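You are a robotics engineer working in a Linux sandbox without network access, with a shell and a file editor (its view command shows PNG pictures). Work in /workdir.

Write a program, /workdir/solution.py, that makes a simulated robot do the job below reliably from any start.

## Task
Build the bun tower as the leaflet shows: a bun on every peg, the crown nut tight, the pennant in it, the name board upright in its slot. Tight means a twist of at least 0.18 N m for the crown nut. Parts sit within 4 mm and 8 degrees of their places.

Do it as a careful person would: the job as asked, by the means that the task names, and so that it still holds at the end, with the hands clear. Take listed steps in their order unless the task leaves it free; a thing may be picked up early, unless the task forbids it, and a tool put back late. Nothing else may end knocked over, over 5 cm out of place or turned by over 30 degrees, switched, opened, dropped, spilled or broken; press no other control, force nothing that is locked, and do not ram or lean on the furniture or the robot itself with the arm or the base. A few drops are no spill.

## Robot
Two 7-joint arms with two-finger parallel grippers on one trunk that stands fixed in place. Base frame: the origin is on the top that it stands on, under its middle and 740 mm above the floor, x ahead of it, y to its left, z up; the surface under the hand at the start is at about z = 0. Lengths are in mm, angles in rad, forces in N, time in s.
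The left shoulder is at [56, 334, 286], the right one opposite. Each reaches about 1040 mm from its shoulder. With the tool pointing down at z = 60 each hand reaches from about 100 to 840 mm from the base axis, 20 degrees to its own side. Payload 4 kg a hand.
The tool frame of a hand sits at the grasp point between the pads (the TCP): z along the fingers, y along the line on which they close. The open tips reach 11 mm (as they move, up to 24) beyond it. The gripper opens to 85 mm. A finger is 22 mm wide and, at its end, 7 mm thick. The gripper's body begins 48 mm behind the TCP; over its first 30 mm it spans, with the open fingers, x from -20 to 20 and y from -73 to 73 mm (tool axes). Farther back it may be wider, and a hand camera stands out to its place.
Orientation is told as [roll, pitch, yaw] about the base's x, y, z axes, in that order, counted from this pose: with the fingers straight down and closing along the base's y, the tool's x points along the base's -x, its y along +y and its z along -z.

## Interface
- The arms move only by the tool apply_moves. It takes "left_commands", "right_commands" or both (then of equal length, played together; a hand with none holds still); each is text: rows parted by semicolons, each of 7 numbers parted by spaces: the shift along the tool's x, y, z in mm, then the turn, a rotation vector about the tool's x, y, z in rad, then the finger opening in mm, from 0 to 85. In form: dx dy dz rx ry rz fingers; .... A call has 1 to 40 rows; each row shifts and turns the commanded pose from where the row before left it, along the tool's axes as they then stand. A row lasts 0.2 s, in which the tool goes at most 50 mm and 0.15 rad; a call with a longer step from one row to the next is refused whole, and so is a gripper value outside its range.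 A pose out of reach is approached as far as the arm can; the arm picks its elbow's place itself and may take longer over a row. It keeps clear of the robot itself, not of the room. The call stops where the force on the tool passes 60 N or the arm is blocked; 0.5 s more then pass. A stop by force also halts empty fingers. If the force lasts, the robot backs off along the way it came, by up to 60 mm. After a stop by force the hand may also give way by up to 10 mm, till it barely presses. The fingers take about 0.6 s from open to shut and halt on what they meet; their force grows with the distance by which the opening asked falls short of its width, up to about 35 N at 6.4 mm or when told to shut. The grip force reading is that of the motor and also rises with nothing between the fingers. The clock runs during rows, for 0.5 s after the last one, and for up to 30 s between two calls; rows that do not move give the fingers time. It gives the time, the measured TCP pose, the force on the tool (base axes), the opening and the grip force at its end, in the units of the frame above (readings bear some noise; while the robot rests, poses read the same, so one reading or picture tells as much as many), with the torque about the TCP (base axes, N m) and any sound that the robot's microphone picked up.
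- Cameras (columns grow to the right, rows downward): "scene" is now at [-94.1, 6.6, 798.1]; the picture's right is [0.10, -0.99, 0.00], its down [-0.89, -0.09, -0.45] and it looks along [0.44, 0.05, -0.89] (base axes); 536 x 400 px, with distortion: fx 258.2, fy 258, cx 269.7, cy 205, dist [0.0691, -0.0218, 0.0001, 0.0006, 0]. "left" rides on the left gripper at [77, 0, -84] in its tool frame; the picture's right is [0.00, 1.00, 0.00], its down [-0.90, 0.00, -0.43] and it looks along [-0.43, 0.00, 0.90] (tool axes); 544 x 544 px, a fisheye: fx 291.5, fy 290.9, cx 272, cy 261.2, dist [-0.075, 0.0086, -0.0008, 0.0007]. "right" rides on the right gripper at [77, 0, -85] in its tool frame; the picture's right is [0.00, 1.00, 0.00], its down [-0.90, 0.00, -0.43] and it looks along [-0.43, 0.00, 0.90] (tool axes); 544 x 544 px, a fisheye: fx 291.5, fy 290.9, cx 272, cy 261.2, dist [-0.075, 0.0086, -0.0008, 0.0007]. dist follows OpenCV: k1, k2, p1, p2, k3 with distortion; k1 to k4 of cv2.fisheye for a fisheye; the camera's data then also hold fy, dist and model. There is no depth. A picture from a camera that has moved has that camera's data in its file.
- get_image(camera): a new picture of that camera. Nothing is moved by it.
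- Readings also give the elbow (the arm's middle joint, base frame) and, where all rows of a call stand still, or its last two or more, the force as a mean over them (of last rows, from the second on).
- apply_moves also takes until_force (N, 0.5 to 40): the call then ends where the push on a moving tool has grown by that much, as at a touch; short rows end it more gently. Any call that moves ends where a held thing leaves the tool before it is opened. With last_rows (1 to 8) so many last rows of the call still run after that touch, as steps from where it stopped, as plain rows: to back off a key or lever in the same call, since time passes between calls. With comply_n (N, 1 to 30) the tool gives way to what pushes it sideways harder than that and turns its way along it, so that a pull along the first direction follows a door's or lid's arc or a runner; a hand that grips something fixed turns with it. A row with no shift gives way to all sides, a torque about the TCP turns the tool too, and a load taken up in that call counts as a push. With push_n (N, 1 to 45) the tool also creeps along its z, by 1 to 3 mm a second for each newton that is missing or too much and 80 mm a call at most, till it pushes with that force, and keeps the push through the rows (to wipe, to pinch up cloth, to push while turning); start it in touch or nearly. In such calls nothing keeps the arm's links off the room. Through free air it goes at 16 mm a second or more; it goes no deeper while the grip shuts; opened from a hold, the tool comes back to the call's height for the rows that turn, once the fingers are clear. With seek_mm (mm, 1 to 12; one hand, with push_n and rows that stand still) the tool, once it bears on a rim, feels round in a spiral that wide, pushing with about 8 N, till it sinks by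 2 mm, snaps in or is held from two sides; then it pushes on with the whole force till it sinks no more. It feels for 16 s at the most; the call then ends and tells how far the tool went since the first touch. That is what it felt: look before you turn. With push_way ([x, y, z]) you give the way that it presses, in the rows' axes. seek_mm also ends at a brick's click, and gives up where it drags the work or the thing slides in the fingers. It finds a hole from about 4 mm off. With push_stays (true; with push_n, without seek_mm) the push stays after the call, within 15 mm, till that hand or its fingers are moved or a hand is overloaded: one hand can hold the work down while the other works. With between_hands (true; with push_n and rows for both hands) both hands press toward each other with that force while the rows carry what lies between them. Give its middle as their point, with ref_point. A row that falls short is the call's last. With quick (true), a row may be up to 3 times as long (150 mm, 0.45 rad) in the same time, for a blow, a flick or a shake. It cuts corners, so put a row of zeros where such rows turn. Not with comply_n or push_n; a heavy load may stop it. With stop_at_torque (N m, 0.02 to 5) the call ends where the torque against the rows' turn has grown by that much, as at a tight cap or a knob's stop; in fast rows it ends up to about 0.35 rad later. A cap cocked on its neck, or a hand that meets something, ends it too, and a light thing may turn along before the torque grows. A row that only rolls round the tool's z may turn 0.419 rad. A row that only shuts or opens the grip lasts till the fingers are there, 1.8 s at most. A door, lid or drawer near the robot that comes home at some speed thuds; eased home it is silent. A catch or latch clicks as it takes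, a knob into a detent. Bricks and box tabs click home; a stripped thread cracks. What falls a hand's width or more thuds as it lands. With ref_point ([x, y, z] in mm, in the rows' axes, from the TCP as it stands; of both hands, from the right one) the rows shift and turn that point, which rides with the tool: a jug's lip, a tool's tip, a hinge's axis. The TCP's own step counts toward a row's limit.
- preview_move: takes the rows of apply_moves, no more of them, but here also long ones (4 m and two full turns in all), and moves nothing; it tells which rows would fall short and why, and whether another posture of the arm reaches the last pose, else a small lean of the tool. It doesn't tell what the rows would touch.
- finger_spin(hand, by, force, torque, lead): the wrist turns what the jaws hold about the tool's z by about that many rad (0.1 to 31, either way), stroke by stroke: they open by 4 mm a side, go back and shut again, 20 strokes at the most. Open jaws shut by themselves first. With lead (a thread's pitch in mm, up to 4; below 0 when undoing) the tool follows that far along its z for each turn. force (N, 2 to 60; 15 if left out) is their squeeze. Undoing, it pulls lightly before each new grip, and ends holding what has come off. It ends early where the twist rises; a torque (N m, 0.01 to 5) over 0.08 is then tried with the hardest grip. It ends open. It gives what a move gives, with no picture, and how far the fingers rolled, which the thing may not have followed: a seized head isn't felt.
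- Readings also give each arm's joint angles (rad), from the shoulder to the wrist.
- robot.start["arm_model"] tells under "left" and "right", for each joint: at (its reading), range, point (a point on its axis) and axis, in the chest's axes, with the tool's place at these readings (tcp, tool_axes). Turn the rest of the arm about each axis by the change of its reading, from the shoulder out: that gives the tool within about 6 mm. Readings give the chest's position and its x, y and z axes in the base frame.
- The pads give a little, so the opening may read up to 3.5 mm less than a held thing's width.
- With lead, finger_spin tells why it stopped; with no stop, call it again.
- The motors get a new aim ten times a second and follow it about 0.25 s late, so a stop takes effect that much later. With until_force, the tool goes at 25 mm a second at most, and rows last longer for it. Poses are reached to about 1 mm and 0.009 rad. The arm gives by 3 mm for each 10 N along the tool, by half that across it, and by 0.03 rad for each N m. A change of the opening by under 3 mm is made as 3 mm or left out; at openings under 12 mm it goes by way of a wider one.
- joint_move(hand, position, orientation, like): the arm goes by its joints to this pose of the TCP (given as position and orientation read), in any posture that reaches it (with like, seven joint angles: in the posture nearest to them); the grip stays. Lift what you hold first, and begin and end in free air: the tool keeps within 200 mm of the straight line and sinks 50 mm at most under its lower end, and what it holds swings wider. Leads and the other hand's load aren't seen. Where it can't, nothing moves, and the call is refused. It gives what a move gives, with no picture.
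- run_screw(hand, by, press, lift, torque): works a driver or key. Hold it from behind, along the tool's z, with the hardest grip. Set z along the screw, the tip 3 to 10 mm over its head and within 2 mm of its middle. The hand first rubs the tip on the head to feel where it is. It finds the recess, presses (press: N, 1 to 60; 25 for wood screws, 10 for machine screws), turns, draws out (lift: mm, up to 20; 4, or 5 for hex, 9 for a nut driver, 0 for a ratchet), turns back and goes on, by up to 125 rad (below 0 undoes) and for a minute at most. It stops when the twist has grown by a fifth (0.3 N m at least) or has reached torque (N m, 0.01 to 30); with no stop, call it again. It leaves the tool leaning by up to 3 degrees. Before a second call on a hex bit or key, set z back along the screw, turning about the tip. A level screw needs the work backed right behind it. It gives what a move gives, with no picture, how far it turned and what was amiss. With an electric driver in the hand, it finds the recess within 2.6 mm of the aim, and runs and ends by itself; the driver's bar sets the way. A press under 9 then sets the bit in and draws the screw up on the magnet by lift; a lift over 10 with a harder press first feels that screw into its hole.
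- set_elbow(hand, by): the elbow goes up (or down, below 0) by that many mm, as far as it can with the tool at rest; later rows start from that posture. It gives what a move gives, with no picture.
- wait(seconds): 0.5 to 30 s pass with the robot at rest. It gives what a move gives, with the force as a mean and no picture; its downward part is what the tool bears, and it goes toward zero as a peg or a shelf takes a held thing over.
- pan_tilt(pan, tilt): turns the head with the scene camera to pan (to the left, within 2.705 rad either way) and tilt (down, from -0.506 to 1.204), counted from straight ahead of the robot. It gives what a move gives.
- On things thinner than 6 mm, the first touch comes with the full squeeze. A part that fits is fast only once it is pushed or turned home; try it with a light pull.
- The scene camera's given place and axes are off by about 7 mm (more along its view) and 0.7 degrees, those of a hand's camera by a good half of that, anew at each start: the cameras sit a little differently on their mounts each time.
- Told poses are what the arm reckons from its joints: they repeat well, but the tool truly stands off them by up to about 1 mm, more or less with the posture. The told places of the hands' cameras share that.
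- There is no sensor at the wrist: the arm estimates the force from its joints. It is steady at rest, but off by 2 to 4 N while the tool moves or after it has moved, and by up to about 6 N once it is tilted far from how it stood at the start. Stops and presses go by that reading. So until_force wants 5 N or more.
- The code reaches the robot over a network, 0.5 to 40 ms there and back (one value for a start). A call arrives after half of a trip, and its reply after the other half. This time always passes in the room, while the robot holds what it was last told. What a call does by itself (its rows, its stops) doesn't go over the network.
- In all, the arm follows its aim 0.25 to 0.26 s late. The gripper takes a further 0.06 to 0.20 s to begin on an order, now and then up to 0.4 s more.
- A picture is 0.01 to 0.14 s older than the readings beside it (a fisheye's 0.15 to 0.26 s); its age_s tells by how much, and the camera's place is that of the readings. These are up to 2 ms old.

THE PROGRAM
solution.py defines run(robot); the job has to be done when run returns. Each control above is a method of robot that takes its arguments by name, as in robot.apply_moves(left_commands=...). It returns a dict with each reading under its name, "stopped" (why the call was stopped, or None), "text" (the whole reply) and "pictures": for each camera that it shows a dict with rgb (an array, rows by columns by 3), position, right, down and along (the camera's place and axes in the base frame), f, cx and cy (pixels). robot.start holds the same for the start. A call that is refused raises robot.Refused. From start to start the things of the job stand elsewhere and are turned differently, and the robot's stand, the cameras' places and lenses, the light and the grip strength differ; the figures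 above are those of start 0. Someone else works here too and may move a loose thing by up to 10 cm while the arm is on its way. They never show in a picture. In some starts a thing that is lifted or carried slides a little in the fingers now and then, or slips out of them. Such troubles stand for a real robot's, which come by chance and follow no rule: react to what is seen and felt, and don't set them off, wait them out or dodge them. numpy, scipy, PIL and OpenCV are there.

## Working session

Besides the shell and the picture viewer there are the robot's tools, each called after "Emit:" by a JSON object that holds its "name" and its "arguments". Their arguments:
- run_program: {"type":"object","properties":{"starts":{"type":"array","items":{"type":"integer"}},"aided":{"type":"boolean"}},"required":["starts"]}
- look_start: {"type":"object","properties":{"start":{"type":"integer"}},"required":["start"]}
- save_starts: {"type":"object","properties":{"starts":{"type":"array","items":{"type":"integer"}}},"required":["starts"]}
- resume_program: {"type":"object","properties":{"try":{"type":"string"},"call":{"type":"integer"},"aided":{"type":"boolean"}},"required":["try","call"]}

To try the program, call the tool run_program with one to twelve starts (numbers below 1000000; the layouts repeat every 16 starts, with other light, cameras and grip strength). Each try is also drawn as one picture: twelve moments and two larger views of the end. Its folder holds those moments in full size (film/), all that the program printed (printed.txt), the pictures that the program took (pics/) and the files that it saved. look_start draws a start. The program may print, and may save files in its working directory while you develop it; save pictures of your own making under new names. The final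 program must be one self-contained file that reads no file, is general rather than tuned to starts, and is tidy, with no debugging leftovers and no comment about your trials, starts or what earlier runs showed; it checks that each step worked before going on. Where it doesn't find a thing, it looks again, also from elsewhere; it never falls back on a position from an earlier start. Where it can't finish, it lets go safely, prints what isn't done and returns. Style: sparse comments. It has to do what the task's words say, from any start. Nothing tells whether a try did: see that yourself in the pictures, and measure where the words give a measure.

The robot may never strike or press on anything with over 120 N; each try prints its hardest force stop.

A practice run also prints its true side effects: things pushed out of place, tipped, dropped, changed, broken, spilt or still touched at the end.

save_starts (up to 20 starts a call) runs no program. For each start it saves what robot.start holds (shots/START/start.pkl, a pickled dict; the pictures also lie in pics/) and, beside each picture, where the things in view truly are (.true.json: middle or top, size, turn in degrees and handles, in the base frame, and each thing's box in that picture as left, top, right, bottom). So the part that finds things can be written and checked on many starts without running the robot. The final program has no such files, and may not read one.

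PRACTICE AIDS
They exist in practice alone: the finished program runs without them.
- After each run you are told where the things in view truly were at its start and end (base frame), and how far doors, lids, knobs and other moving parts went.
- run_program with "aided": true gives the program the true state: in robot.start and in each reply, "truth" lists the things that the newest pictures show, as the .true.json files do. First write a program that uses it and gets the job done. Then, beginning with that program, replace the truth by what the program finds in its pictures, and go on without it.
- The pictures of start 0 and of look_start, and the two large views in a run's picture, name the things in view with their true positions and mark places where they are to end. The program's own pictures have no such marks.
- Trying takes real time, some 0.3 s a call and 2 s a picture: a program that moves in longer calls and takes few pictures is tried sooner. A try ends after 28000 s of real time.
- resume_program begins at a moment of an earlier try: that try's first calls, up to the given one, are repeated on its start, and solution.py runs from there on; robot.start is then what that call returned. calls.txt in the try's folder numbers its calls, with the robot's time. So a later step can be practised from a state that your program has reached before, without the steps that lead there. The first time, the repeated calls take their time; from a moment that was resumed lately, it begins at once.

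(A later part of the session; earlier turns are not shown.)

```bash
cd /workdir && wc -l src/*.py && cat src/p0_head.py src/p1_vision.py src/p2_arm.py
```

```text
   74 src/p0_head.py
  166 src/p1_vision.py
  162 src/p2_arm.py
  106 src/p3_parts.py
  226 src/p4_find.py
  209 src/p5_table.py
  150 src/p6_plan.py
  462 src/p7_job.py
 1555 total
"""Build the bun tower: buns and tiers in the leaflet's order, then crown nut, pennant and name board."""
import contextlib
import itertools
from collections import Counter, namedtuple

import cv2
import numpy as np
from scipy import ndimage
from scipy.optimize import least_squares
from scipy.spatial.transform import Rotation

UP = np.array([0.0, 0.0, 1.0])


def unit(v):
    return v / (np.linalg.norm(v, axis=-1, keepdims=True) + 1e-12)


def wrap(angle, period=2 * np.pi):
    return (angle + period / 2) % period - period / 2


def turned(vector):
    return Rotation.from_rotvec(vector).as_matrix()


def heading(angle):
    return np.array([np.cos(angle), np.sin(angle), 0.0])


def headings(count):
    return np.arange(count) * 2 * np.pi / count


def bearing(v):
    return np.arctan2(v[..., 1], v[..., 0])


def apart(a, b):
    return np.hypot(a[..., 0] - b[..., 0], a[..., 1] - b[..., 1])


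class Pose(namedtuple("Pose", "position rotation")):
    @staticmethod
    def upright(position, yaw=0.0):
        return Pose(np.array(position, float), turned(UP * yaw))

    @property
    def yaw(self):
        return bearing(self.rotation[:, 0])

    @property
    def tilt(self):
        return np.arccos(np.clip(self.rotation[2, 2], -1, 1))

    def carry(self, points):
        return np.asarray(points, float) @ self.rotation.T + self.position

    def __matmul__(self, other):
        return Pose(self.carry(other.position), self.rotation @ other.rotation)

    def inverse(self):
        return Pose(-self.position @ self.rotation, self.rotation.T)

    def shifted(self, by):
        return Pose(self.position + by, self.rotation)

    def raised(self, by):
        return self.shifted(UP * by)

    def spun(self, angle):
        return Pose(self.position, self.rotation @ turned(UP * angle))


class View:
    """One picture with its camera; colours are scaled so that the table's wood reads (1, 1, 1)."""

    def __init__(self, picture, mount=np.zeros(6)):
        axes = np.array([picture[k] for k in ("right", "down", "along")], float).T
        self.told = np.array(picture["position"], float), Rotation.from_matrix(axes).as_matrix()
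        position, axes = self.told
        self.position, self.axes = position + axes @ mount[:3], axes @ turned(mount[3:] / 1000)
        self.picture = picture
        self.focal = np.array([picture["f"], picture.get("fy", picture["f"])])
        self.centre = np.array([picture["cx"], picture["cy"]])
        self.fisheye = picture.get("model") == "fisheye"
        dist = list(picture.get("dist", [0, 0, 0, 0]))
        self.poly = (dist[:4] if self.fisheye else dist[:2])[::-1] + [1.0]
        rgb = cv2.GaussianBlur(np.asarray(picture["rgb"], np.float32), (0, 0), 0.6)
        r, g, b = cv2.split(rgb + 4)
        woody = (r > 70) & (r > 1.08 * g) & (r < 1.5 * g) & (r > 1.45 * b) & (r < 2.3 * b)
        wood = np.median(rgb[woody], axis=0) if woody.sum() > 500 else (185, 152, 110)
        self.colour = rgb / np.float32(wood)
        r, g, b = cv2.split(self.colour)
        self.light = (r + g + b) / 3
        pairs = {"red": (r, g), "gold": (g, b), "green": (g, r), "white": (b, r), "pink": (np.minimum(r, b), g)}
        self.field = {name: 2 * (more - less) / (more + less + 0.2) for name, (more, less) in pairs.items()}
        self.field["light"] = np.log(self.light + 0.15)
        self.field["dark"] = -self.field["light"]
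        self.field["blue"] = np.log(b + 0.5)
        u, v = np.log((r + 0.03) / (g + 0.03)), np.log((g + 0.03) / (b + 0.03))
        lit = self.light > 0.2
        tests = {"wood": (abs(u) < 0.12) & (u + v > -0.17) & (u + v < 0.35) & (self.light > 0.5),
                 "red": (u - 0.6 * v > 0.2) & (v > -0.5) & lit,
                 "gold": (v > 0.22) & (abs(u) < 0.4) & lit,
                 "brass": (v > 0.5) & (abs(u) < 0.5) & lit,
                 "green": (u < -0.27) & (v > -0.2) & lit,
                 "white": (v < -0.06) & (u + v < -0.15) & (u > -0.3) & (self.light > 0.55),
                 "pink": (u > 0.4) & (v < -0.5) & lit,
                 "dark": self.light < 0.36}
        self.mask = {name: np.float32(test) for name, test in tests.items()}
        self.mask["bright"], self.mask["blue"] = self.light, self.field["blue"]
        unlettered = cv2.morphologyEx(self.light, cv2.MORPH_OPEN, np.ones((7, 7), np.uint8))
        grey = np.minimum(3.5 * self.field["white"], 1.1) * (self.light < 0.8)
        self.mask["slate"] = self.field["slate"] = np.maximum(-np.log(np.minimum(unlettered, 0.7) + 0.1), grey)
        self.mask["olive"] = np.float32((v > 0.25) & (u < 0.17) & (u > -0.3) & (unlettered < 0.33))
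        glare = 4 * (self.light - ndimage.median_filter(self.light[::4, ::4], 25).repeat(4, 0).repeat(4, 1) - 0.15)
        self.field["shine"] = np.maximum(self.field["gold"], np.minimum(glare, 0.8))

    def project(self, points):
        q = (np.asarray(points, float) - self.position) @ self.axes
        side = np.hypot(q[..., 0], q[..., 1]) + 1e-9
        off = np.minimum(np.arctan2(side, q[..., 2]), 1.5 if self.fisheye else 1.1)
        t = off if self.fisheye else np.tan(off)
        return q[..., :2] * (t * np.polyval(self.poly, t * t) / side)[..., None] * self.focal + self.centre

    def pixel_size(self, point):
        return np.linalg.norm(point - self.position) / self.focal[0]

    def read(self, image, pixels):
        pixels = np.asarray(pixels, np.float32)
        flat = pixels.reshape(-1, pixels.shape[-2] if pixels.ndim > 1 else 1, 2)
        values = cv2.remap(image, flat, None, cv2.INTER_LINEAR)
        return values.reshape(pixels.shape[:-1] + image.shape[2:])

    def at(self, image, points):
        return self.read(image, self.project(points))

    def share(self, name, points):
        return self.at(self.mask[name], points).mean(axis=-1)


def circle(radius, z, count=72):
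    a = headings(count)
    return np.c_[radius * np.cos(a), radius * np.sin(a), np.full(count, float(z))]


def lathe(*profile):
    return np.vstack([circle(radius, z) for radius, z in profile])


def box(*ticks):
    return np.array(list(itertools.product(*ticks)), float)


def outline(view, points, pose):
    """Evenly spaced points on the silhouette of a convex body, and their outward normals in the picture."""
    world = pose.carry(points)
    sight = unit(world.mean(axis=0) - view.position)
    across = unit(np.cross(view.axes[:, 1], sight))
    q = (world - view.position) @ np.array([across, np.cross(sight, across), sight]).T
    hull = cv2.convexHull(np.float32(q[:, :2] / np.maximum(q[:, 2:], 1) * 1000), returnPoints=False)[:, 0]
    hull = np.append(hull, hull[0])
    run = np.r_[0, np.cumsum(np.linalg.norm(np.diff(view.project(world[hull]), axis=0), axis=1))]
    steps = np.linspace(0, run[-1], int(np.clip(run[-1] / 2.5, 24, 200)), endpoint=False)

    def along(shift):
        return np.stack([np.interp((steps + shift) % run[-1], run, points[hull, k]) for k in range(3)], 1)

    tangent = view.project(pose.carry(along(1.5))) - view.project(pose.carry(along(-1.5)))
    return along(0), unit(tangent[:, ::-1] * (1, -1))


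# kind "step": the field is higher inside the silhouette than outside; "line": it peaks on it
Contour = namedtuple("Contour", "points field kind least keep", defaults=("step", 0.1, None))


def find_edges(view, contour, pose, reach):
    points, normals = outline(view, contour.points, pose)
    if contour.keep:
        kept = contour.keep(points)
        points, normals = points[kept], normals[kept]
    if not len(points):
        return points, normals, np.zeros((0, 2)), np.zeros(0, bool)
    pixels = view.project(pose.carry(points))
    offsets = np.arange(-reach - 4, reach + 4.1, 0.5)
    probes = pixels[:, None] + normals[:, None] * offsets[:, None]
    profile = view.read(view.field[contour.field], probes)
    if contour.kind == "step":
        strength = -6.4 * ndimage.gaussian_filter1d(profile, 1.6, axis=1, order=1)
        change = ndimage.gaussian_filter1d(view.read(view.colour, probes), 1.4, axis=1, order=1)
        sharp = np.linalg.norm(change, axis=2) * (strength > 0)
    else:
        sharp = ndimage.gaussian_filter1d(profile, 1.2, axis=1)
        strength = sharp - np.maximum(np.roll(sharp, 5, axis=1), np.roll(sharp, -5, axis=1))
    if contour.kind == "step" and contour.field not in ("dark", "slate"):
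        strength *= ndimage.minimum_filter1d(view.read(view.light, probes), 9, axis=1) > 0.13
    best = np.argmax((strength * np.exp(-0.5 * (offsets / (1.2 * reach)) ** 2))[:, 7:-7], axis=1) + 7
    rows = np.arange(len(best))
    good = strength[rows, best] > contour.least
    for _ in range(3):
        best += np.argmax([sharp[rows, best + k] for k in (-1, 0, 1)], axis=0) - 1
    before, peak, after = (sharp[rows, best + k] for k in (-1, 0, 1))
    shift = offsets[best] + 0.25 * np.clip((before - after) / np.minimum(before - 2 * peak + after, -1e-6), -1, 1)
    return points, normals, pixels + normals * shift[:, None], good


def fit(view, contours, pose, slack=(20, 20, 0, 0, 0, 0), axes=np.eye(3), pivot=0.0, reach=6.0):
    """Pull a body's contours onto the picture; gives its pose and the share of the contours that match.

    slack: how far the body may shift along the axes, and turn about them at its height `pivot`."""
    slack = np.array(slack, float)
    free = np.flatnonzero(slack)

    def placed(x):
        move = np.zeros(6)
        move[free] = x[:-1] * slack[free]
        rotation = turned(axes @ move[3:]) @ pose.rotation
        return Pose(pose.position + axes @ move[:3] + pivot * (pose.rotation - rotation)[:, 2], rotation)

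    x = np.zeros(len(free) + 1)
    first = max(reach / view.pixel_size(pose.position), 2.0)
    for span in (first, max(first / 2, 2.0), max(first / 4, 2.0), 2.0):
        found = [find_edges(view, contour, placed(x), span) for contour in contours]
        points, normals, edges, good = (np.concatenate(part) for part in zip(*found))
        if good.sum() < 6:
            return pose, 0.0

        def misses(x):
            blur = 0.15 * x[-1]
            return ((view.project(placed(x).carry(points)) - edges) * normals).sum(axis=1) + blur

        miss = misses(x)
        slope = np.stack([(misses(x + 1e-3 * step) - miss) * 1e3 for step in np.eye(len(x))], 1)
        step = np.zeros(len(x))
        for scale in np.geomspace(span, max(span / 5, 0.7), 8):
            weight = good / (1 + ((miss + slope @ step) / scale) ** 2) ** 2
            step = -np.linalg.solve(slope.T * weight @ slope + np.eye(len(x)), slope.T * weight @ miss + x)
        x = x + step
    return placed(x), float(np.mean(good & (abs(misses(x)) < 1.0)))


FINGERS_DOWN = np.diag([-1.0, 1.0, -1.0])
UPPER_ARM, FOREARM, WRIST, NEAREST, FARTHEST, MOST_BEND = 420.8, 314.3, 309.5, 262.0, 715.0, 1.97
HAND_BODY = np.vstack([(0, 0, -95, 38), (0, 0, -130, 40), (77, 0, -84, 24), (55, 0, -115, 24),
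                       box([0], [0], range(-175, -320, -45), [48])])


class Setback(Exception):
    """A step went wrong in a way that is worth a fresh look and another try."""


class Unfinished(Exception):
    """The job cannot be completed."""


def tool_axes(facing, lean=0.0):
    """Fingers down, the camera on the side `facing`, the wrist leaning to that side by `lean`."""
    out = heading(facing)
    x, z = np.cos(lean) * out - np.sin(lean) * UP, -np.sin(lean) * out - np.cos(lean) * UP
    return np.array([x, np.cross(z, x), z]).T


def rotation_vector(rotation):
    return Rotation.from_matrix(rotation).as_rotvec()


def finger_tip(gap):
    return np.interp(gap, (0, 22, 44, 68, 85), (23.7, 24, 21.8, 16.7, 10.6))


def hand_shape(gap):
    """Spheres (x, y, z, radius) in the tool's frame that cover the hand, its camera and the wrist."""
    tip, half = finger_tip(gap), gap / 2
    finger = [(x, half + 3.5, tip - back, 3.6) for x in (-7.5, 0, 7.5) for back in (3.5, 14, 25)]
    for side in (-1, 1):
        finger += [(5 * side, half + 11, tip - 38, 9), (10 * side, half + 22, tip - 52, 10),
                   (10 * side, half / 2 + 14, -60, 10), (5 * side, 55, -72, 15)]
    return np.vstack([finger, np.multiply(finger, (1, -1, 1, 1)), HAND_BODY])


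def lowest(shape, pose):
    return min(pose.carry(shape[:, :3])[:, 2] - shape[:, 3])


class Arm:
    def __init__(self, robot, name):
        self.robot, self.name = robot, name
        self.inward = 1 if name == "right" else -1
        self.shoulder = np.array([60.0, -330.0 * self.inward, 286.0])
        self.mount, self.marks = np.zeros(6), []
        self.opening = 85.0
        self.read(robot.start)
        self.aim = self.pose

    def read(self, reply):
        self.reply = reply
        rotation = Rotation.from_euler("xyz", reply[self.name + "_orientation"]).as_matrix() @ FINGERS_DOWN
        self.pose = Pose(np.array(reply[self.name + "_position"], float), rotation)
        self.gap = reply[self.name + "_finger_gap"]
        self.force = np.array(reply[self.name + "_force"], float)
        self.joints = reply[self.name + "_joint angles"]

    def polar(self, pose):
        """The wrist's azimuth and distance from the shoulder's axis, and the hand's turn against that azimuth."""
        wrist = pose.position - WRIST * pose.rotation[:, 2] - self.shoulder
        return bearing(wrist), np.hypot(*wrist[:2]), wrap(bearing(pose.rotation[:, 0]) - bearing(wrist))

    def spare_reach(self, pose):
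        wrist = pose.position - WRIST * pose.rotation[:, 2] - self.shoulder
        stretch, radius, azimuth = np.linalg.norm(wrist), np.hypot(*wrist[:2]), bearing(wrist)
        crook = np.arccos(np.clip((FOREARM ** 2 + stretch ** 2 - UPPER_ARM ** 2) / (2 * FOREARM * stretch), -1, 1))
        slope = np.arctan2(wrist[2], radius) - crook
        bend = np.arccos((np.cos(slope) * heading(azimuth) + np.sin(slope) * UP) @ pose.rotation[:, 2])
        return min(stretch - NEAREST, FARTHEST - stretch, radius - 150, 250 * (MOST_BEND - bend), 200 * (2.2 - abs(azimuth)))

    def station(self, azimuth, radius, turn, z):
        azimuth, turn = azimuth * self.inward, turn * self.inward
        position = self.shoulder + radius * heading(azimuth)
        return Pose(np.array([*position[:2], z]), tool_axes(azimuth + turn))

    def rows(self, poses, step):
        rows, (position, rotation) = [], self.aim
        for pose in poses:
            shift, turn = pose.position - position, rotation_vector(rotation.T @ pose.rotation)
            count = int(np.ceil(max(np.linalg.norm(shift) / step, np.linalg.norm(turn) / 0.145, 1e-6)))
            for _ in range(count):
                rows.append((*(shift @ rotation / count), *(turn / count)))
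                rotation = rotation @ turned(turn / count)
            position = pose.position
        return rows

    def text(self, rows):
        return ";".join(" ".join(f"{value:.5f}" for value in (*row, self.opening)) for row in rows)

    def move(self, *poses, step=45.0, rest=0, **options):
        """Go through the poses in straight lines; False if the arm was stopped or fell short."""
        rows = self.rows(poses, step) + [(0,) * 6] * rest
        for first in range(0, len(rows), 40):
            self.read(self.robot.apply_moves(**{self.name + "_commands": self.text(rows[first:first + 40])}, **options))
            if self.reply["stopped"] or "out of reach" in self.reply["text"]:
                self.aim = self.pose
                return False
        self.aim = poses[-1] if poses else self.aim
        drift = self.pose.position - self.aim.position
        if "push_n" in options:
            self.aim = self.pose
        elif np.linalg.norm(drift) > 1.6:
            self.aim = self.aim.shifted(0.7 * drift)
        return True

    def raise_elbow(self):
        with contextlib.suppress(self.robot.Refused):
            self.read(self.robot.set_elbow(hand=self.name, by=300))
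            self.aim = self.pose
            note("elbow", self.reply[self.name + "_joint angles"], self.reply["stopped"])

    def fingers(self, opening):
        self.opening = opening
        self.move(rest=2)

    def spin(self, angle):
        """Turn the nut along its thread; True if the twist that makes it tight was reached."""
        self.read(self.robot.finger_spin(hand=self.name, by=angle, force=30, torque=0.3, lead=1.25 * np.sign(angle)))
        self.aim, self.opening = self.pose, self.gap
        return "twist" in (self.reply["stopped"] or "")

    def path(self, goal, height, straighten):
        """Up to `height`, round the shoulder without winding the wrist past its stop, and down to the goal."""
        ends = []
        for pose in (self.aim, goal):
            azimuth, radius, turn = self.polar(pose)
            tilt = rotation_vector(tool_axes(azimuth + turn).T @ pose.rotation)
            ends.append(np.array([azimuth, radius, turn, *tilt]))
        wound = self.inward * self.joints[6]
        ends[0][2] = wound + wrap(ends[0][2] - wound)
        nearest = ends[0][2] + wrap(ends[1][2] - ends[0][2])
        ends[1][2] = nearest if abs(nearest) < 3.3 else ends[1][2]
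        change = ends[1] - ends[0]
        sweep = abs(change[0] + change[2]) + np.linalg.norm(change[3:])
        count = int(max(sweep / 0.14, np.hypot(change[0] * max(ends[0][1], ends[1][1]), change[1]) / 43)) + 1
        poses = []
        for k, (azimuth, radius, turn, *tilt) in enumerate(np.linspace(*ends, count + 1)):
            rotation = tool_axes(azimuth + turn) @ turned(np.multiply(tilt, 1 - straighten * np.sin(np.pi * k / count)))
            place = (self.shoulder + radius * heading(azimuth) + WRIST * rotation[:, 2]) * (1, 1, 0) + height * UP
            drawn_in = (Pose(place - by * heading(azimuth), rotation) for by in np.arange(0, radius - 300, 5))
            poses.append(next((pose for pose in drawn_in if self.spare_reach(pose) > -3), Pose(place, rotation)))
        return poses + [goal]

    def picture(self):
        return View(self.robot.get_image(camera=self.name)["pictures"][self.name], self.mount)

    def calibrate(self, view, seen):
        for thing, pose in seen:
            if thing.kind.turns > 2:
                point = pose.position + UP * thing.kind.contours[0].points[:, 2].max()
                blur = np.hypot(0.4, 0.3 * view.pixel_size(point))
                self.marks.append((thing.serial, *view.told, (point - view.position) @ view.axes, point[2], blur))
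        if self.marks:
            self.mount = mount_error(self.marks)
```

```bash
cd /workdir && cat src/p3_parts.py src/p4_find.py
```

```text
# A part's own frame has its origin in the middle of its underside and z up.
# body: upright cylinders (x, y, radius, top). entry: how far it slides onto its seat.
# turns: how many headings are alike, of the FACINGS that are tried. patch: a colour and points that show it.
# sides: from how many facings it can be gripped. part, lie: for a fallen part, its usual kind and how that lies.
FACINGS = 24
Kind = namedtuple("Kind", "name contours body grips opening entry turns patch sides part lie",
                  defaults=(FACINGS, None, Pose.upright((0, 0, 0))))
# The pads meet the part at `height`, `depth` from their ends, and stay above `floor`.
Grip = namedtuple("Grip", "lean height width depth floor")
Deck = namedtuple("Deck", "kind colour radius seat face pegs circle first")
Seat = namedtuple("Seat", "kind deck pose peg", defaults=(None,))


def grips(leans, *shape):
    return [Grip(lean, *shape) for lean in leans]


def peg_places(count, radius):
    return circle(radius, 0, count)


def disc_body(radius, face, sleeve, count, pegs):
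    return [(0, 0, radius, face), (0, 0, 11, sleeve)] + [(x, y, 3, face + 12) for x, y, _ in peg_places(count, pegs)]


STAMP_HEIGHT = 28.8
STAMP = Contour(circle(11.5, STAMP_HEIGHT), "red", least=0.08)
BUN = Kind("bun", [Contour(circle(10.75, STAMP_HEIGHT), "red", "line", 0.08)], [(0, 0, 22.5, 20), (0, 0, 16, 31)],
           grips((0, -0.25, 0.25, -0.45, 0.45, 0.6), 9, 44.3, 5, 2.8), 62, 12, FACINGS, ("white", circle(16, 24)))
BASE = Kind("base", [Contour(lathe((92, 0), (92, 23), (91, 24)), "red")],
            disc_body(93, 24, 70, 5, 64.5) + [(0, 0, 4, 184)] + [(-105, y, 10, 20) for y in range(-32, 33, 16)],
            [], 0, 0, 1, ("red", circle(86, 24)))
WIDE = Kind("wide tier", [Contour(lathe((76, 0), (76, 6)), "gold")], disc_body(76, 6, 52, 4, 52),
            grips((0.45, -0.45, 0.6), 39, 22, 12, 15), 48, 114, 4, ("gold", circle(66, 6)))
SMALL = Kind("small tier", [Contour(lathe((64, 0), (64, 6)), "green")], disc_body(64, 6, 52, 3, 40),
             grips((0, 0.25, -0.25, 0.45, -0.45), 39, 22, 12, 15), 48, 62, 3, ("green", circle(55, 6)))
NUT_TOP = [Contour(circle(5, 32), "dark"), Contour(lathe((9, 20), (9, 32)), "shine", keep=lambda p: p[:, 2] > 31.9)]
NUT = Kind("crown nut", NUT_TOP + [Contour(lathe((13.6, 0), (13.6, 12)), "gold", keep=lambda p: p[:, 2] < 0.1)],
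           [(0, 0, 14.5, 32)], grips((0,), 8, 26.8, 5, 3) + grips((0.3, -0.3, 0.5, 0.65), 25, 18, 7, 16),
           50, 4, FACINGS, ("gold", circle(8, 22)))
FLAG = np.array([(2.8, 0, 26), (2.8, 0, 54), (46, 0, 40)])
CLOTH = np.array([(8, 0, 34), (8, 0, 40), (8, 0, 46), (16, 0, 36), (16, 0, 44), (24, 0, 40), (32, 0, 40)])
KNOB = lathe((3, 55), (6.5, 59), (6.5, 68), (4.3, 72))
PENNANT = Kind("pennant", [Contour(FLAG, "pink", least=0.2), Contour(KNOB, "gold")],
               [(0, 0, 7, 72), (18, 0, 6, 49), (38, 0, 8, 44)], grips((0, 0.25, -0.25), 63.5, 12.9, 8, 55),
               36, 18, 1, ("pink", CLOTH))
SLAB = box((-2.3, 2.3), (-35, 35), (0, 44))
BOARD_EDGE = Contour(SLAB, "slate", least=0.2, keep=lambda p: p[:, 2] > 16)
BOARD = Kind("name board", [Contour(box([-2.3], (-33.5, 33.5), (12.7, 42)), "light", "line", 0.05),
                            Contour(SLAB, "slate", least=0.2, keep=lambda p: p[:, 2] > 43.9)],
             [(0, y, 8, 44) for y in range(-27, 28, 18)], grips((0.2, 0.1, 0.35, 0, 0.5), 34, 70, 9, 19),
             85, 12, 2, ("olive", box([-2], np.linspace(-22, 22, 15), np.linspace(24, 37, 5))), 2)
SLOT = [Contour(box((-8, 8), (-39.3, 39.3), (0, 20)), "red", keep=lambda p: p[:, 0] < 7),
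        Contour(box((-3.3, 1.8), (-35.2, 35.2), [20]), "dark", least=0.15)]
SLOT_PLACE = Pose.upright((-105, 0, 0))

DECKS = [Deck(BASE, "red", 92, 0, 24, 5, 64.5, 0), Deck(WIDE, "gold", 76, 70, 6, 4, 52, np.pi / 4),
         Deck(SMALL, "green", 64, 122, 6, 3, 40, 0)]
TIERS = {deck.kind.name: deck for deck in DECKS[1:]}
NUT_LOOSE, NUT_TIGHT, PENNANT_IN_RACK, BOARD_IN_RACK = 181.5, 174.0, 7.0, 8.0


def fallen(part, contours, patch, tilt, middle, width, leans, sides=2, spin=0.0):
    """A part on its side or head, its top toward x, as a kind whose origin lies under the place to grip it."""
    rotation = turned((0, tilt, 0)) @ turned(UP * spin)
    hull = np.vstack([contour.points for contour in contours])
    lie = Pose(-middle * rotation[:, 2] * (1, 1, 0) - UP * min(hull @ rotation[2]), rotation)
    centre, radius = cv2.minEnclosingCircle(np.float32(lie.carry(hull)[:, :2]))
    return Kind(part.name, [contour._replace(points=lie.carry(contour.points)) for contour in contours],
                [(*centre, radius, lie.carry(hull)[:, 2].max())], grips(leans, lie.carry(middle * UP)[2], width, 7, 0.6),
                part.opening, 0, 1, (patch[0], lie.carry(patch[1])), sides, part, lie)


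DOME = Contour(lathe((20.3, 0), (22.8, 6), (22.1, 13), (18.7, 21), (15, 25.5), (10.7, 28.8), (4, 31)), "blue", least=0.06)
COLLAR = Contour(lathe((13.8, 0), (13.8, 13)), "shine")
NUT_SIDES = [COLLAR._replace(keep=lambda p: p[:, 0] < -11.1),
             Contour(lathe((9, 18), (9, 32)), "shine", keep=lambda p: p[:, 0] > -5.9)]
POLE = Contour(lathe((2.5, 0), (2.5, 26)), "gold", least=0.06)
BOARD_FACE = [BOARD.contours[0], Contour(SLAB, "slate", least=0.2)]
FALLEN = [
    fallen(BUN, [DOME, Contour(circle(4.2, 1.5), "dark")], ("white", circle(13, 0)), np.pi, 7, 44.3,
           (-1.38, -1.25, 0, -0.4, 0.4, -0.8), FACINGS),
    fallen(BUN, [DOME], ("white", circle(11, 14)), 2.04, 8, 44.3, (-1.2, -0.8, -0.4, 0, 0.3)),
    fallen(NUT, NUT_SIDES, ("brass", lathe((6, 6), (3, 24))), np.pi / 2, 24, 18, (-1.1, -0.75, 0.4, 0, -0.4)),
    fallen(NUT, [COLLAR, Contour(circle(5, 0), "dark")], ("brass", circle(9, 4)), np.pi, 6, 26.8, (-1.38, 0, -0.4), FACINGS),
    fallen(BOARD, BOARD_FACE, ("slate", box([-2], range(-28, 29, 8), (8, 22, 36))), np.pi / 2, 33, 70,
           (-1.1, -0.9, -0.75, 0, -0.4)),
    *(fallen(PENNANT, [*PENNANT.contours, POLE], PENNANT.patch, 1.505, 63.5, 12.9, (-1.1, -0.9, -0.7, 0, -0.4), spin=spin)
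      for spin in (-np.pi / 2, np.pi / 2)),
    *(fallen(tier, [*tier.contours, Contour(circle(4.8, 52), "dark")], tier.patch, tilt, 39, 22, (0, 0.3, -0.3), FACINGS)
      for tier in (WIDE, SMALL) for tilt in (0.13, 0.3))]


def leaflet():
    """The seats in the order of building, in the frame of the base, whose x points away from the slot."""
    for level, deck in enumerate(DECKS):
        pose = Pose.upright(UP * deck.seat, deck.first)
        if level:
            yield Seat(deck.kind, level - 1, pose)
        for peg, place in enumerate(peg_places(deck.pegs, deck.circle)):
            yield Seat(BUN, level, pose @ Pose.upright(place + UP * deck.face), peg)
    yield Seat(NUT, 2, Pose.upright(UP * NUT_LOOSE))
    yield Seat(PENNANT, 2, Pose.upright(UP * (NUT_TIGHT + 14), -np.pi / 2))
    yield Seat(BOARD, 0, SLOT_PLACE.raised(8))


Sighting = namedtuple("Sighting", "kind pose score")
SLIDE_AND_TURN = (8, 8, 0, 0, 0, 0.15)


def top_view(view, z, cell):
    """A grid of places at height z under the camera, and where each of them is in the picture."""
    half = np.clip(1.3 * (view.position[2] - z) + 60, 200, 500)
    ticks = np.arange(-half, half, cell)
    grid = np.stack(np.meshgrid(view.position[0] + ticks, view.position[1] + ticks, z, indexing="ij"), -1)[:, :, 0]
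    return grid, view.project(grid)


def ring_mean(image, inner, outer, cell):
    ticks = cell * np.arange(-(outer // cell) - 1, outer // cell + 2)
    radius = np.hypot(*np.meshgrid(ticks, ticks))
    kernel = np.clip(0.5 + np.minimum(radius - (inner or -cell), outer - radius) / cell, 0, 1)
    return cv2.filter2D(image, -1, np.float32(kernel / kernel.sum()))


def peaks(score, grid, least, spacing, most=30):
    """The best local maxima of a score, as places on the table."""
    size = 2 * int(spacing / (grid[1, 0, 0] - grid[0, 0, 0])) + 1
    found = (score > least) & (score == ndimage.maximum_filter(score, size))
    places = []
    for place in grid[found][np.argsort(-score[found])][:300] * (1, 1, 0):
        if len(places) < most and all(apart(place, other) > spacing for other in places):
            places.append(place)
    return places


def blobs(view, colour, z, inside, outside, least, cell, most=30):
    grid, pixels = top_view(view, z, cell)
    image = view.read(view.mask[colour], pixels)
    score = ring_mean(image, *inside, cell) - ring_mean(image, *outside, cell)
    return peaks(score, grid, least, inside[1] + 8, most)


def best_match(view, probes, place, spread=0, cell=3, yaws=np.linspace(-np.pi, np.pi, 48, endpoint=False)):
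    """The upright pose near a place at which probes (colour, weight, points) score highest."""
    ticks = np.arange(-spread, spread + 1, cell)
    places = place + box(ticks, ticks, [0])
    rotations = Rotation.from_rotvec(np.outer(yaws, UP)).as_matrix()
    score = sum(weight * view.share(colour, places[:, None, None] + points @ rotations.transpose(0, 2, 1))
                for colour, weight, points in probes)
    which, yaw = np.unravel_index(np.argmax(score), score.shape)
    return Pose(places[which], rotations[yaw]), score.max()


def find_buns(view, z=0.0):
    grid, pixels = top_view(view, z + STAMP_HEIGHT, 1.5)
    red, white = view.read(view.field["red"], pixels), view.read(view.mask["white"], pixels)
    score = (ring_mean(red, 0, 11.5, 1.5) - ring_mean(red, 13, 16, 1.5)) * (ring_mean(white, 13, 17, 1.5) > 0.55)
    for place in (peak + UP * z for peak in peaks(score, grid, 0.06, 20, 60)):
        dough, around = (view.at(view.field["white"], ring + place) for ring in (circle(15, 25), circle(34, 12)))
        if (view.share("white", circle(17, 22) + place) > 0.65 and np.mean(around > np.median(dough) - 0.08) < 0.25
                and 0.02 < view.share("red", lathe((3, 30), (7, 30), (10.7, 29)) + place) < 0.8):
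            contours = BUN.contours if view.pixel_size(place) < 0.9 else [STAMP]
            pose, share = fit(view, contours, Pose.upright(place), (3, 3, 0, 0, 0, 0), reach=2)
            if share > 0.5:
                yield Sighting(BUN, pose, share)


def peg_turn(view, deck, pose, span, taken=()):
    """The turn, of up to `span`, that lays a deck's bare pegs on those in the picture; None if they don't show."""
    turns = np.arange(-span, span, 0.006)
    angles = turns[:, None] + [2 * np.pi * peg / deck.pegs for peg in range(deck.pegs) if peg not in taken]
    feet = deck.circle * np.stack([np.cos(angles), np.sin(angles), 0 * angles], -1)
    middle = pose.carry(feet[:, :, None] + np.outer(deck.face + np.array([2.5, 6, 9.5]), UP))
    aside = unit(np.cross(middle - view.position, pose.rotation[:, 2]))
    left, *peg, right = (view.at(view.colour, middle + aside * by) for by in (-5.5, -2, 0, 2, 5.5))

    def unlike(a, b):
        return np.linalg.norm(a - b, axis=-1) / (np.linalg.norm(a + b, axis=-1) + 0.3)

    ridge = np.mean([np.minimum(unlike(part, left), unlike(part, right)) for part in peg], axis=0)
    flanks = [view.at(view.mask[deck.colour], middle + aside * by) for by in (-6, 6)]
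    likely = np.minimum(*flanks) * (1 - view.at(view.mask["white"], middle))
    score = (likely * np.clip(ridge - 0.7 * unlike(left, right), 0, 0.15)).mean(axis=2).sum(axis=1)
    score = ndimage.gaussian_filter1d(score, 3)
    top = np.clip(score - 0.6 * score.max(), 0, None) * (abs(turns - turns[np.argmax(score)]) < 5 / deck.circle)
    return np.average(turns, weights=top) if score.max() > 0.025 else None


def deck_turn(view, deck, pose, taken):
    """How far a deck is turned from a pose, by its bare pegs and by the buns on the others."""
    turns = [peg_turn(view, deck, pose, 0.2, taken)] if len(taken) < deck.pegs else []
    for place in peg_places(deck.pegs, deck.circle)[taken]:
        bun, share = fit(view, BUN.contours, pose @ Pose.upright(place + UP * deck.face), (5, 5, 0, 0, 0, 0), reach=5)
        seen = pose.inverse().carry(bun.position)
        if share > 0.55 and abs(np.hypot(*seen[:2]) - deck.circle) < 2.5:
            turns.append(wrap(bearing(seen) - bearing(place)))
    return np.median([turn for turn in turns if turn is not None] or [0.0])


def find_discs(view, deck, lift=0.0, least=0.4):
    rims = (15, deck.radius - 6), (deck.radius + 12, deck.radius + 26)
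    for place in blobs(view, deck.colour, lift + deck.face, *rims, least, 4, 2):
        pose, share = fit(view, deck.kind.contours, Pose.upright(place + UP * lift), reach=12)
        if share > least + 0.05:
            yield pose, share


def find_tier(view, deck):
    for pose, share in find_discs(view, deck):
        turn = peg_turn(view, deck, pose, np.pi / deck.pegs + 0.1)
        if turn is not None:
            yield Sighting(deck.kind, pose.spun(turn), share)


def face_slot(view, place):
    """The base at a place, turned so that its slot lies where the picture has it, and how well that matches."""
    probes = [("red", 1, box((-110, -100), np.linspace(-36, 36, 9), [19])),
              ("red", -1, box((-110, -100), (-58, -50, 50, 58), [10])), ("red", -1, box([-128], (-30, 0, 30), [0]))]
    return best_match(view, probes, place, yaws=np.linspace(-np.pi, np.pi, 180))


def find_base(view):
    for pose, share in find_discs(view, DECKS[0]):
        pose, score = face_slot(view, pose.position)
        turn = peg_turn(view, DECKS[0], pose, 0.15)
        if turn is not None and score > 0.45:
            yield Sighting(BASE, pose.spun(turn), share * score)


def find_nuts(view):
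    foot, around, rim, bore = circle(11, 4, 16), circle(18, 0, 16), circle(7, 32, 12), circle(2, 32, 6)
    probes = [("brass", 1, foot), ("brass", -1, around), ("bright", 1, rim), ("bright", -1, bore), ("wood", -0.5, rim)]
    for place in blobs(view, "brass", 14, (0, 11), (25, 35), 0.35, 2, 6):
        pose, _ = best_match(view, probes, place, 12, 1, [0])
        pose, share = fit(view, NUT.contours, pose, (3, 3, 0, 0, 0, 0), reach=2.5)
        hollow = view.share("bright", pose.carry(bore)) < 0.7 * view.share("bright", pose.carry(rim))
        alone = view.share("wood", pose.carry(circle(26, 0))) > 0.35 and view.share("brass", pose.carry(around)) < 0.4
        warm = view.share("brass", pose.carry(foot)) > 0.35 and view.at(view.field["red"], pose.carry(foot)).mean() > -0.06
        if share > 0.66 and hollow and alone and warm:
            yield Sighting(NUT, pose, share)


def find_pennants(view):
    probes = [("pink", 1, CLOTH), ("brass", 1, circle(3, 65, 6)), ("brass", -0.5, circle(13, 65, 8))]
    for place in blobs(view, "pink", PENNANT_IN_RACK + 40, (0, 10), (35, 45), 0.08, 2, 2):
        pose, score = best_match(view, probes, place + UP * PENNANT_IN_RACK, 27)
        if score > 1.0:
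            pose, share = fit(view, PENNANT.contours, pose, SLIDE_AND_TURN, reach=4)
            if share > 0.4:
                yield Sighting(PENNANT, pose, share)


def find_boards(view):
    along, up = np.linspace(-31, 31, 7), (24, 32, 40)
    face, lettering = box([-2], along, up + (43,)), BOARD.patch[1]
    sides = [box([0], [-38.5], up), box([0], [38.5], up), box([3], along, [47])]
    probes = [("slate", 3, face), ("olive", 1, lettering[::4])] + [("slate", -1, side) for side in sides]
    for place in blobs(view, "olive", 33, (0, 12), (48, 60), 0.2, 2.5, 8):
        facing_away = bearing(place - view.position) + np.linspace(-1.2, 1.2, 27)
        pose, _ = best_match(view, probes, place + UP * BOARD_IN_RACK, 18, 2, facing_away)
        if view.share("wood", pose.carry(box((-9, -14), along, [-BOARD_IN_RACK]))) > 0.6:
            pose, _ = best_match(view, probes, place, 18, 2, facing_away)
        pose, share = fit(view, [BOARD_EDGE], pose, SLIDE_AND_TURN, reach=4)
        contrast = sorted(view.share("slate", pose.carry(face)) - view.share("slate", pose.carry(side)) for side in sides)
        face_on = unit(pose.position + 30 * UP - view.position) @ pose.rotation[:, 0] > 0.3
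        lettered = view.share("olive", pose.carry(lettering)) > 0.4 and view.share("gold", pose.carry(lettering)) > 0.1
        if share > 0.65 and face_on and lettered and contrast[0] > 0.15 and contrast[1] > 0.35:
            yield Sighting(BOARD, pose, share)


def rough_match(view, kind, pose):
    """How well a kind's outline stands out of the picture, at the best of a few shifts from a pose."""
    ticks = np.linspace(-0.3, 0.3, 7) * min(kind.body[0][2], 42)
    shifts, strengths = box(ticks, ticks, [0]), []
    for contour in (contour for contour in kind.contours if contour.kind == "step"):
        points, normals = outline(view, contour.points, pose)
        if len(points):
            pixels = view.project(pose.carry(points) + shifts[:, None])
            step = normals * 2.5 / view.pixel_size(pose.position)
            inside, outside = (view.read(view.field[contour.field], pixels + side * step) for side in (-1, 1))
            strengths.append(np.clip((inside - outside) / (3 * contour.least), -1, 1).mean(axis=1))
    strength = np.mean(strengths, axis=0)
    return Sighting(kind, pose.shifted(shifts[np.argmax(strength)]), strength.max())


def fit_fallen(view, kind, pose):
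    """A fallen part near a pose; it is taken to rest on something only where lying flat fits worse."""
    flat, flat_share = fit(view, kind.contours, pose, (6, 6, 0, 0, 0, 0.2), reach=2 + kind.body[0][2] / 7)
    tipped, share = fit(view, kind.contours, flat, (3, 3, 0, 0.1, 0.1, 0.1), pivot=kind.grips[0].height, reach=4)
    pose = tipped if share > flat_share + 0.1 else flat
    shares = [fit(view, [contour], pose, (0.2, 0.2, 0, 0, 0, 0), reach=1)[1] for contour in kind.contours]
    return Sighting(kind, pose, np.mean(shares + [0.5] * (len(shares) < 2)))


def find_fallen(view, part, z, plausible):
    kinds = [kind for kind in FALLEN if kind.part is part]
    (colour, patch), radius = kinds[0].patch, kinds[0].body[0][2]
    inside, outside = (0, np.linalg.norm(patch.std(axis=0))), (radius + 12, radius + 20)
    for place in blobs(view, colour.replace("white", "blue"), z + patch[:, 2].mean(), inside, outside, 0.15, 2):
        if plausible(place + UP * z) and view.pixel_size(place) < 1.4:
            tries = []
            for kind in kinds:
                centred = Pose.upright(kind.patch[1].mean(axis=0) * (-1, -1, 0))
                rough = [rough_match(view, kind, Pose.upright(place + UP * z, yaw) @ centred) for yaw in headings(24)]
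                tries += [fit_fallen(view, kind, start.pose) for start in sorted(rough, key=lambda s: -s.score)[:3]]
            best = max(tries, key=lambda sighting: sighting.score)
            if best.score > 0.62:
                yield best


def sightings(view):
    return itertools.chain(find_buns(view), find_base(view), find_tier(view, DECKS[1]), find_tier(view, DECKS[2]),
                           find_nuts(view), find_pennants(view), find_boards(view))


def mount_error(marks):
    """How a hand's camera really sits, from the rays along which it saw things that stayed put."""
    which, place, axes, ray, z, blur = map(np.array, zip(*marks))
    which = np.unique(which, return_inverse=True)[1]

    def misses(mount):
        origin = place + axes @ mount[:3]
        way = np.einsum("nij,nj->ni", axes, ray @ turned(mount[3:] / 1000).T)
        seen = (origin + way * ((z - origin[:, 2]) / way[:, 2])[:, None])[:, :2]
        mean = np.stack([np.bincount(which, c / blur ** 2) / np.bincount(which, blur ** -2) for c in seen.T], 1)
        return np.r_[((seen - mean[which]) / blur[:, None]).ravel(), mount / (5, 5, 10, 8, 8, 8)]

    rough = least_squares(misses, np.zeros(6), loss="soft_l1", f_scale=3).x
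    return least_squares(misses, rough, loss="cauchy", f_scale=2).x
```

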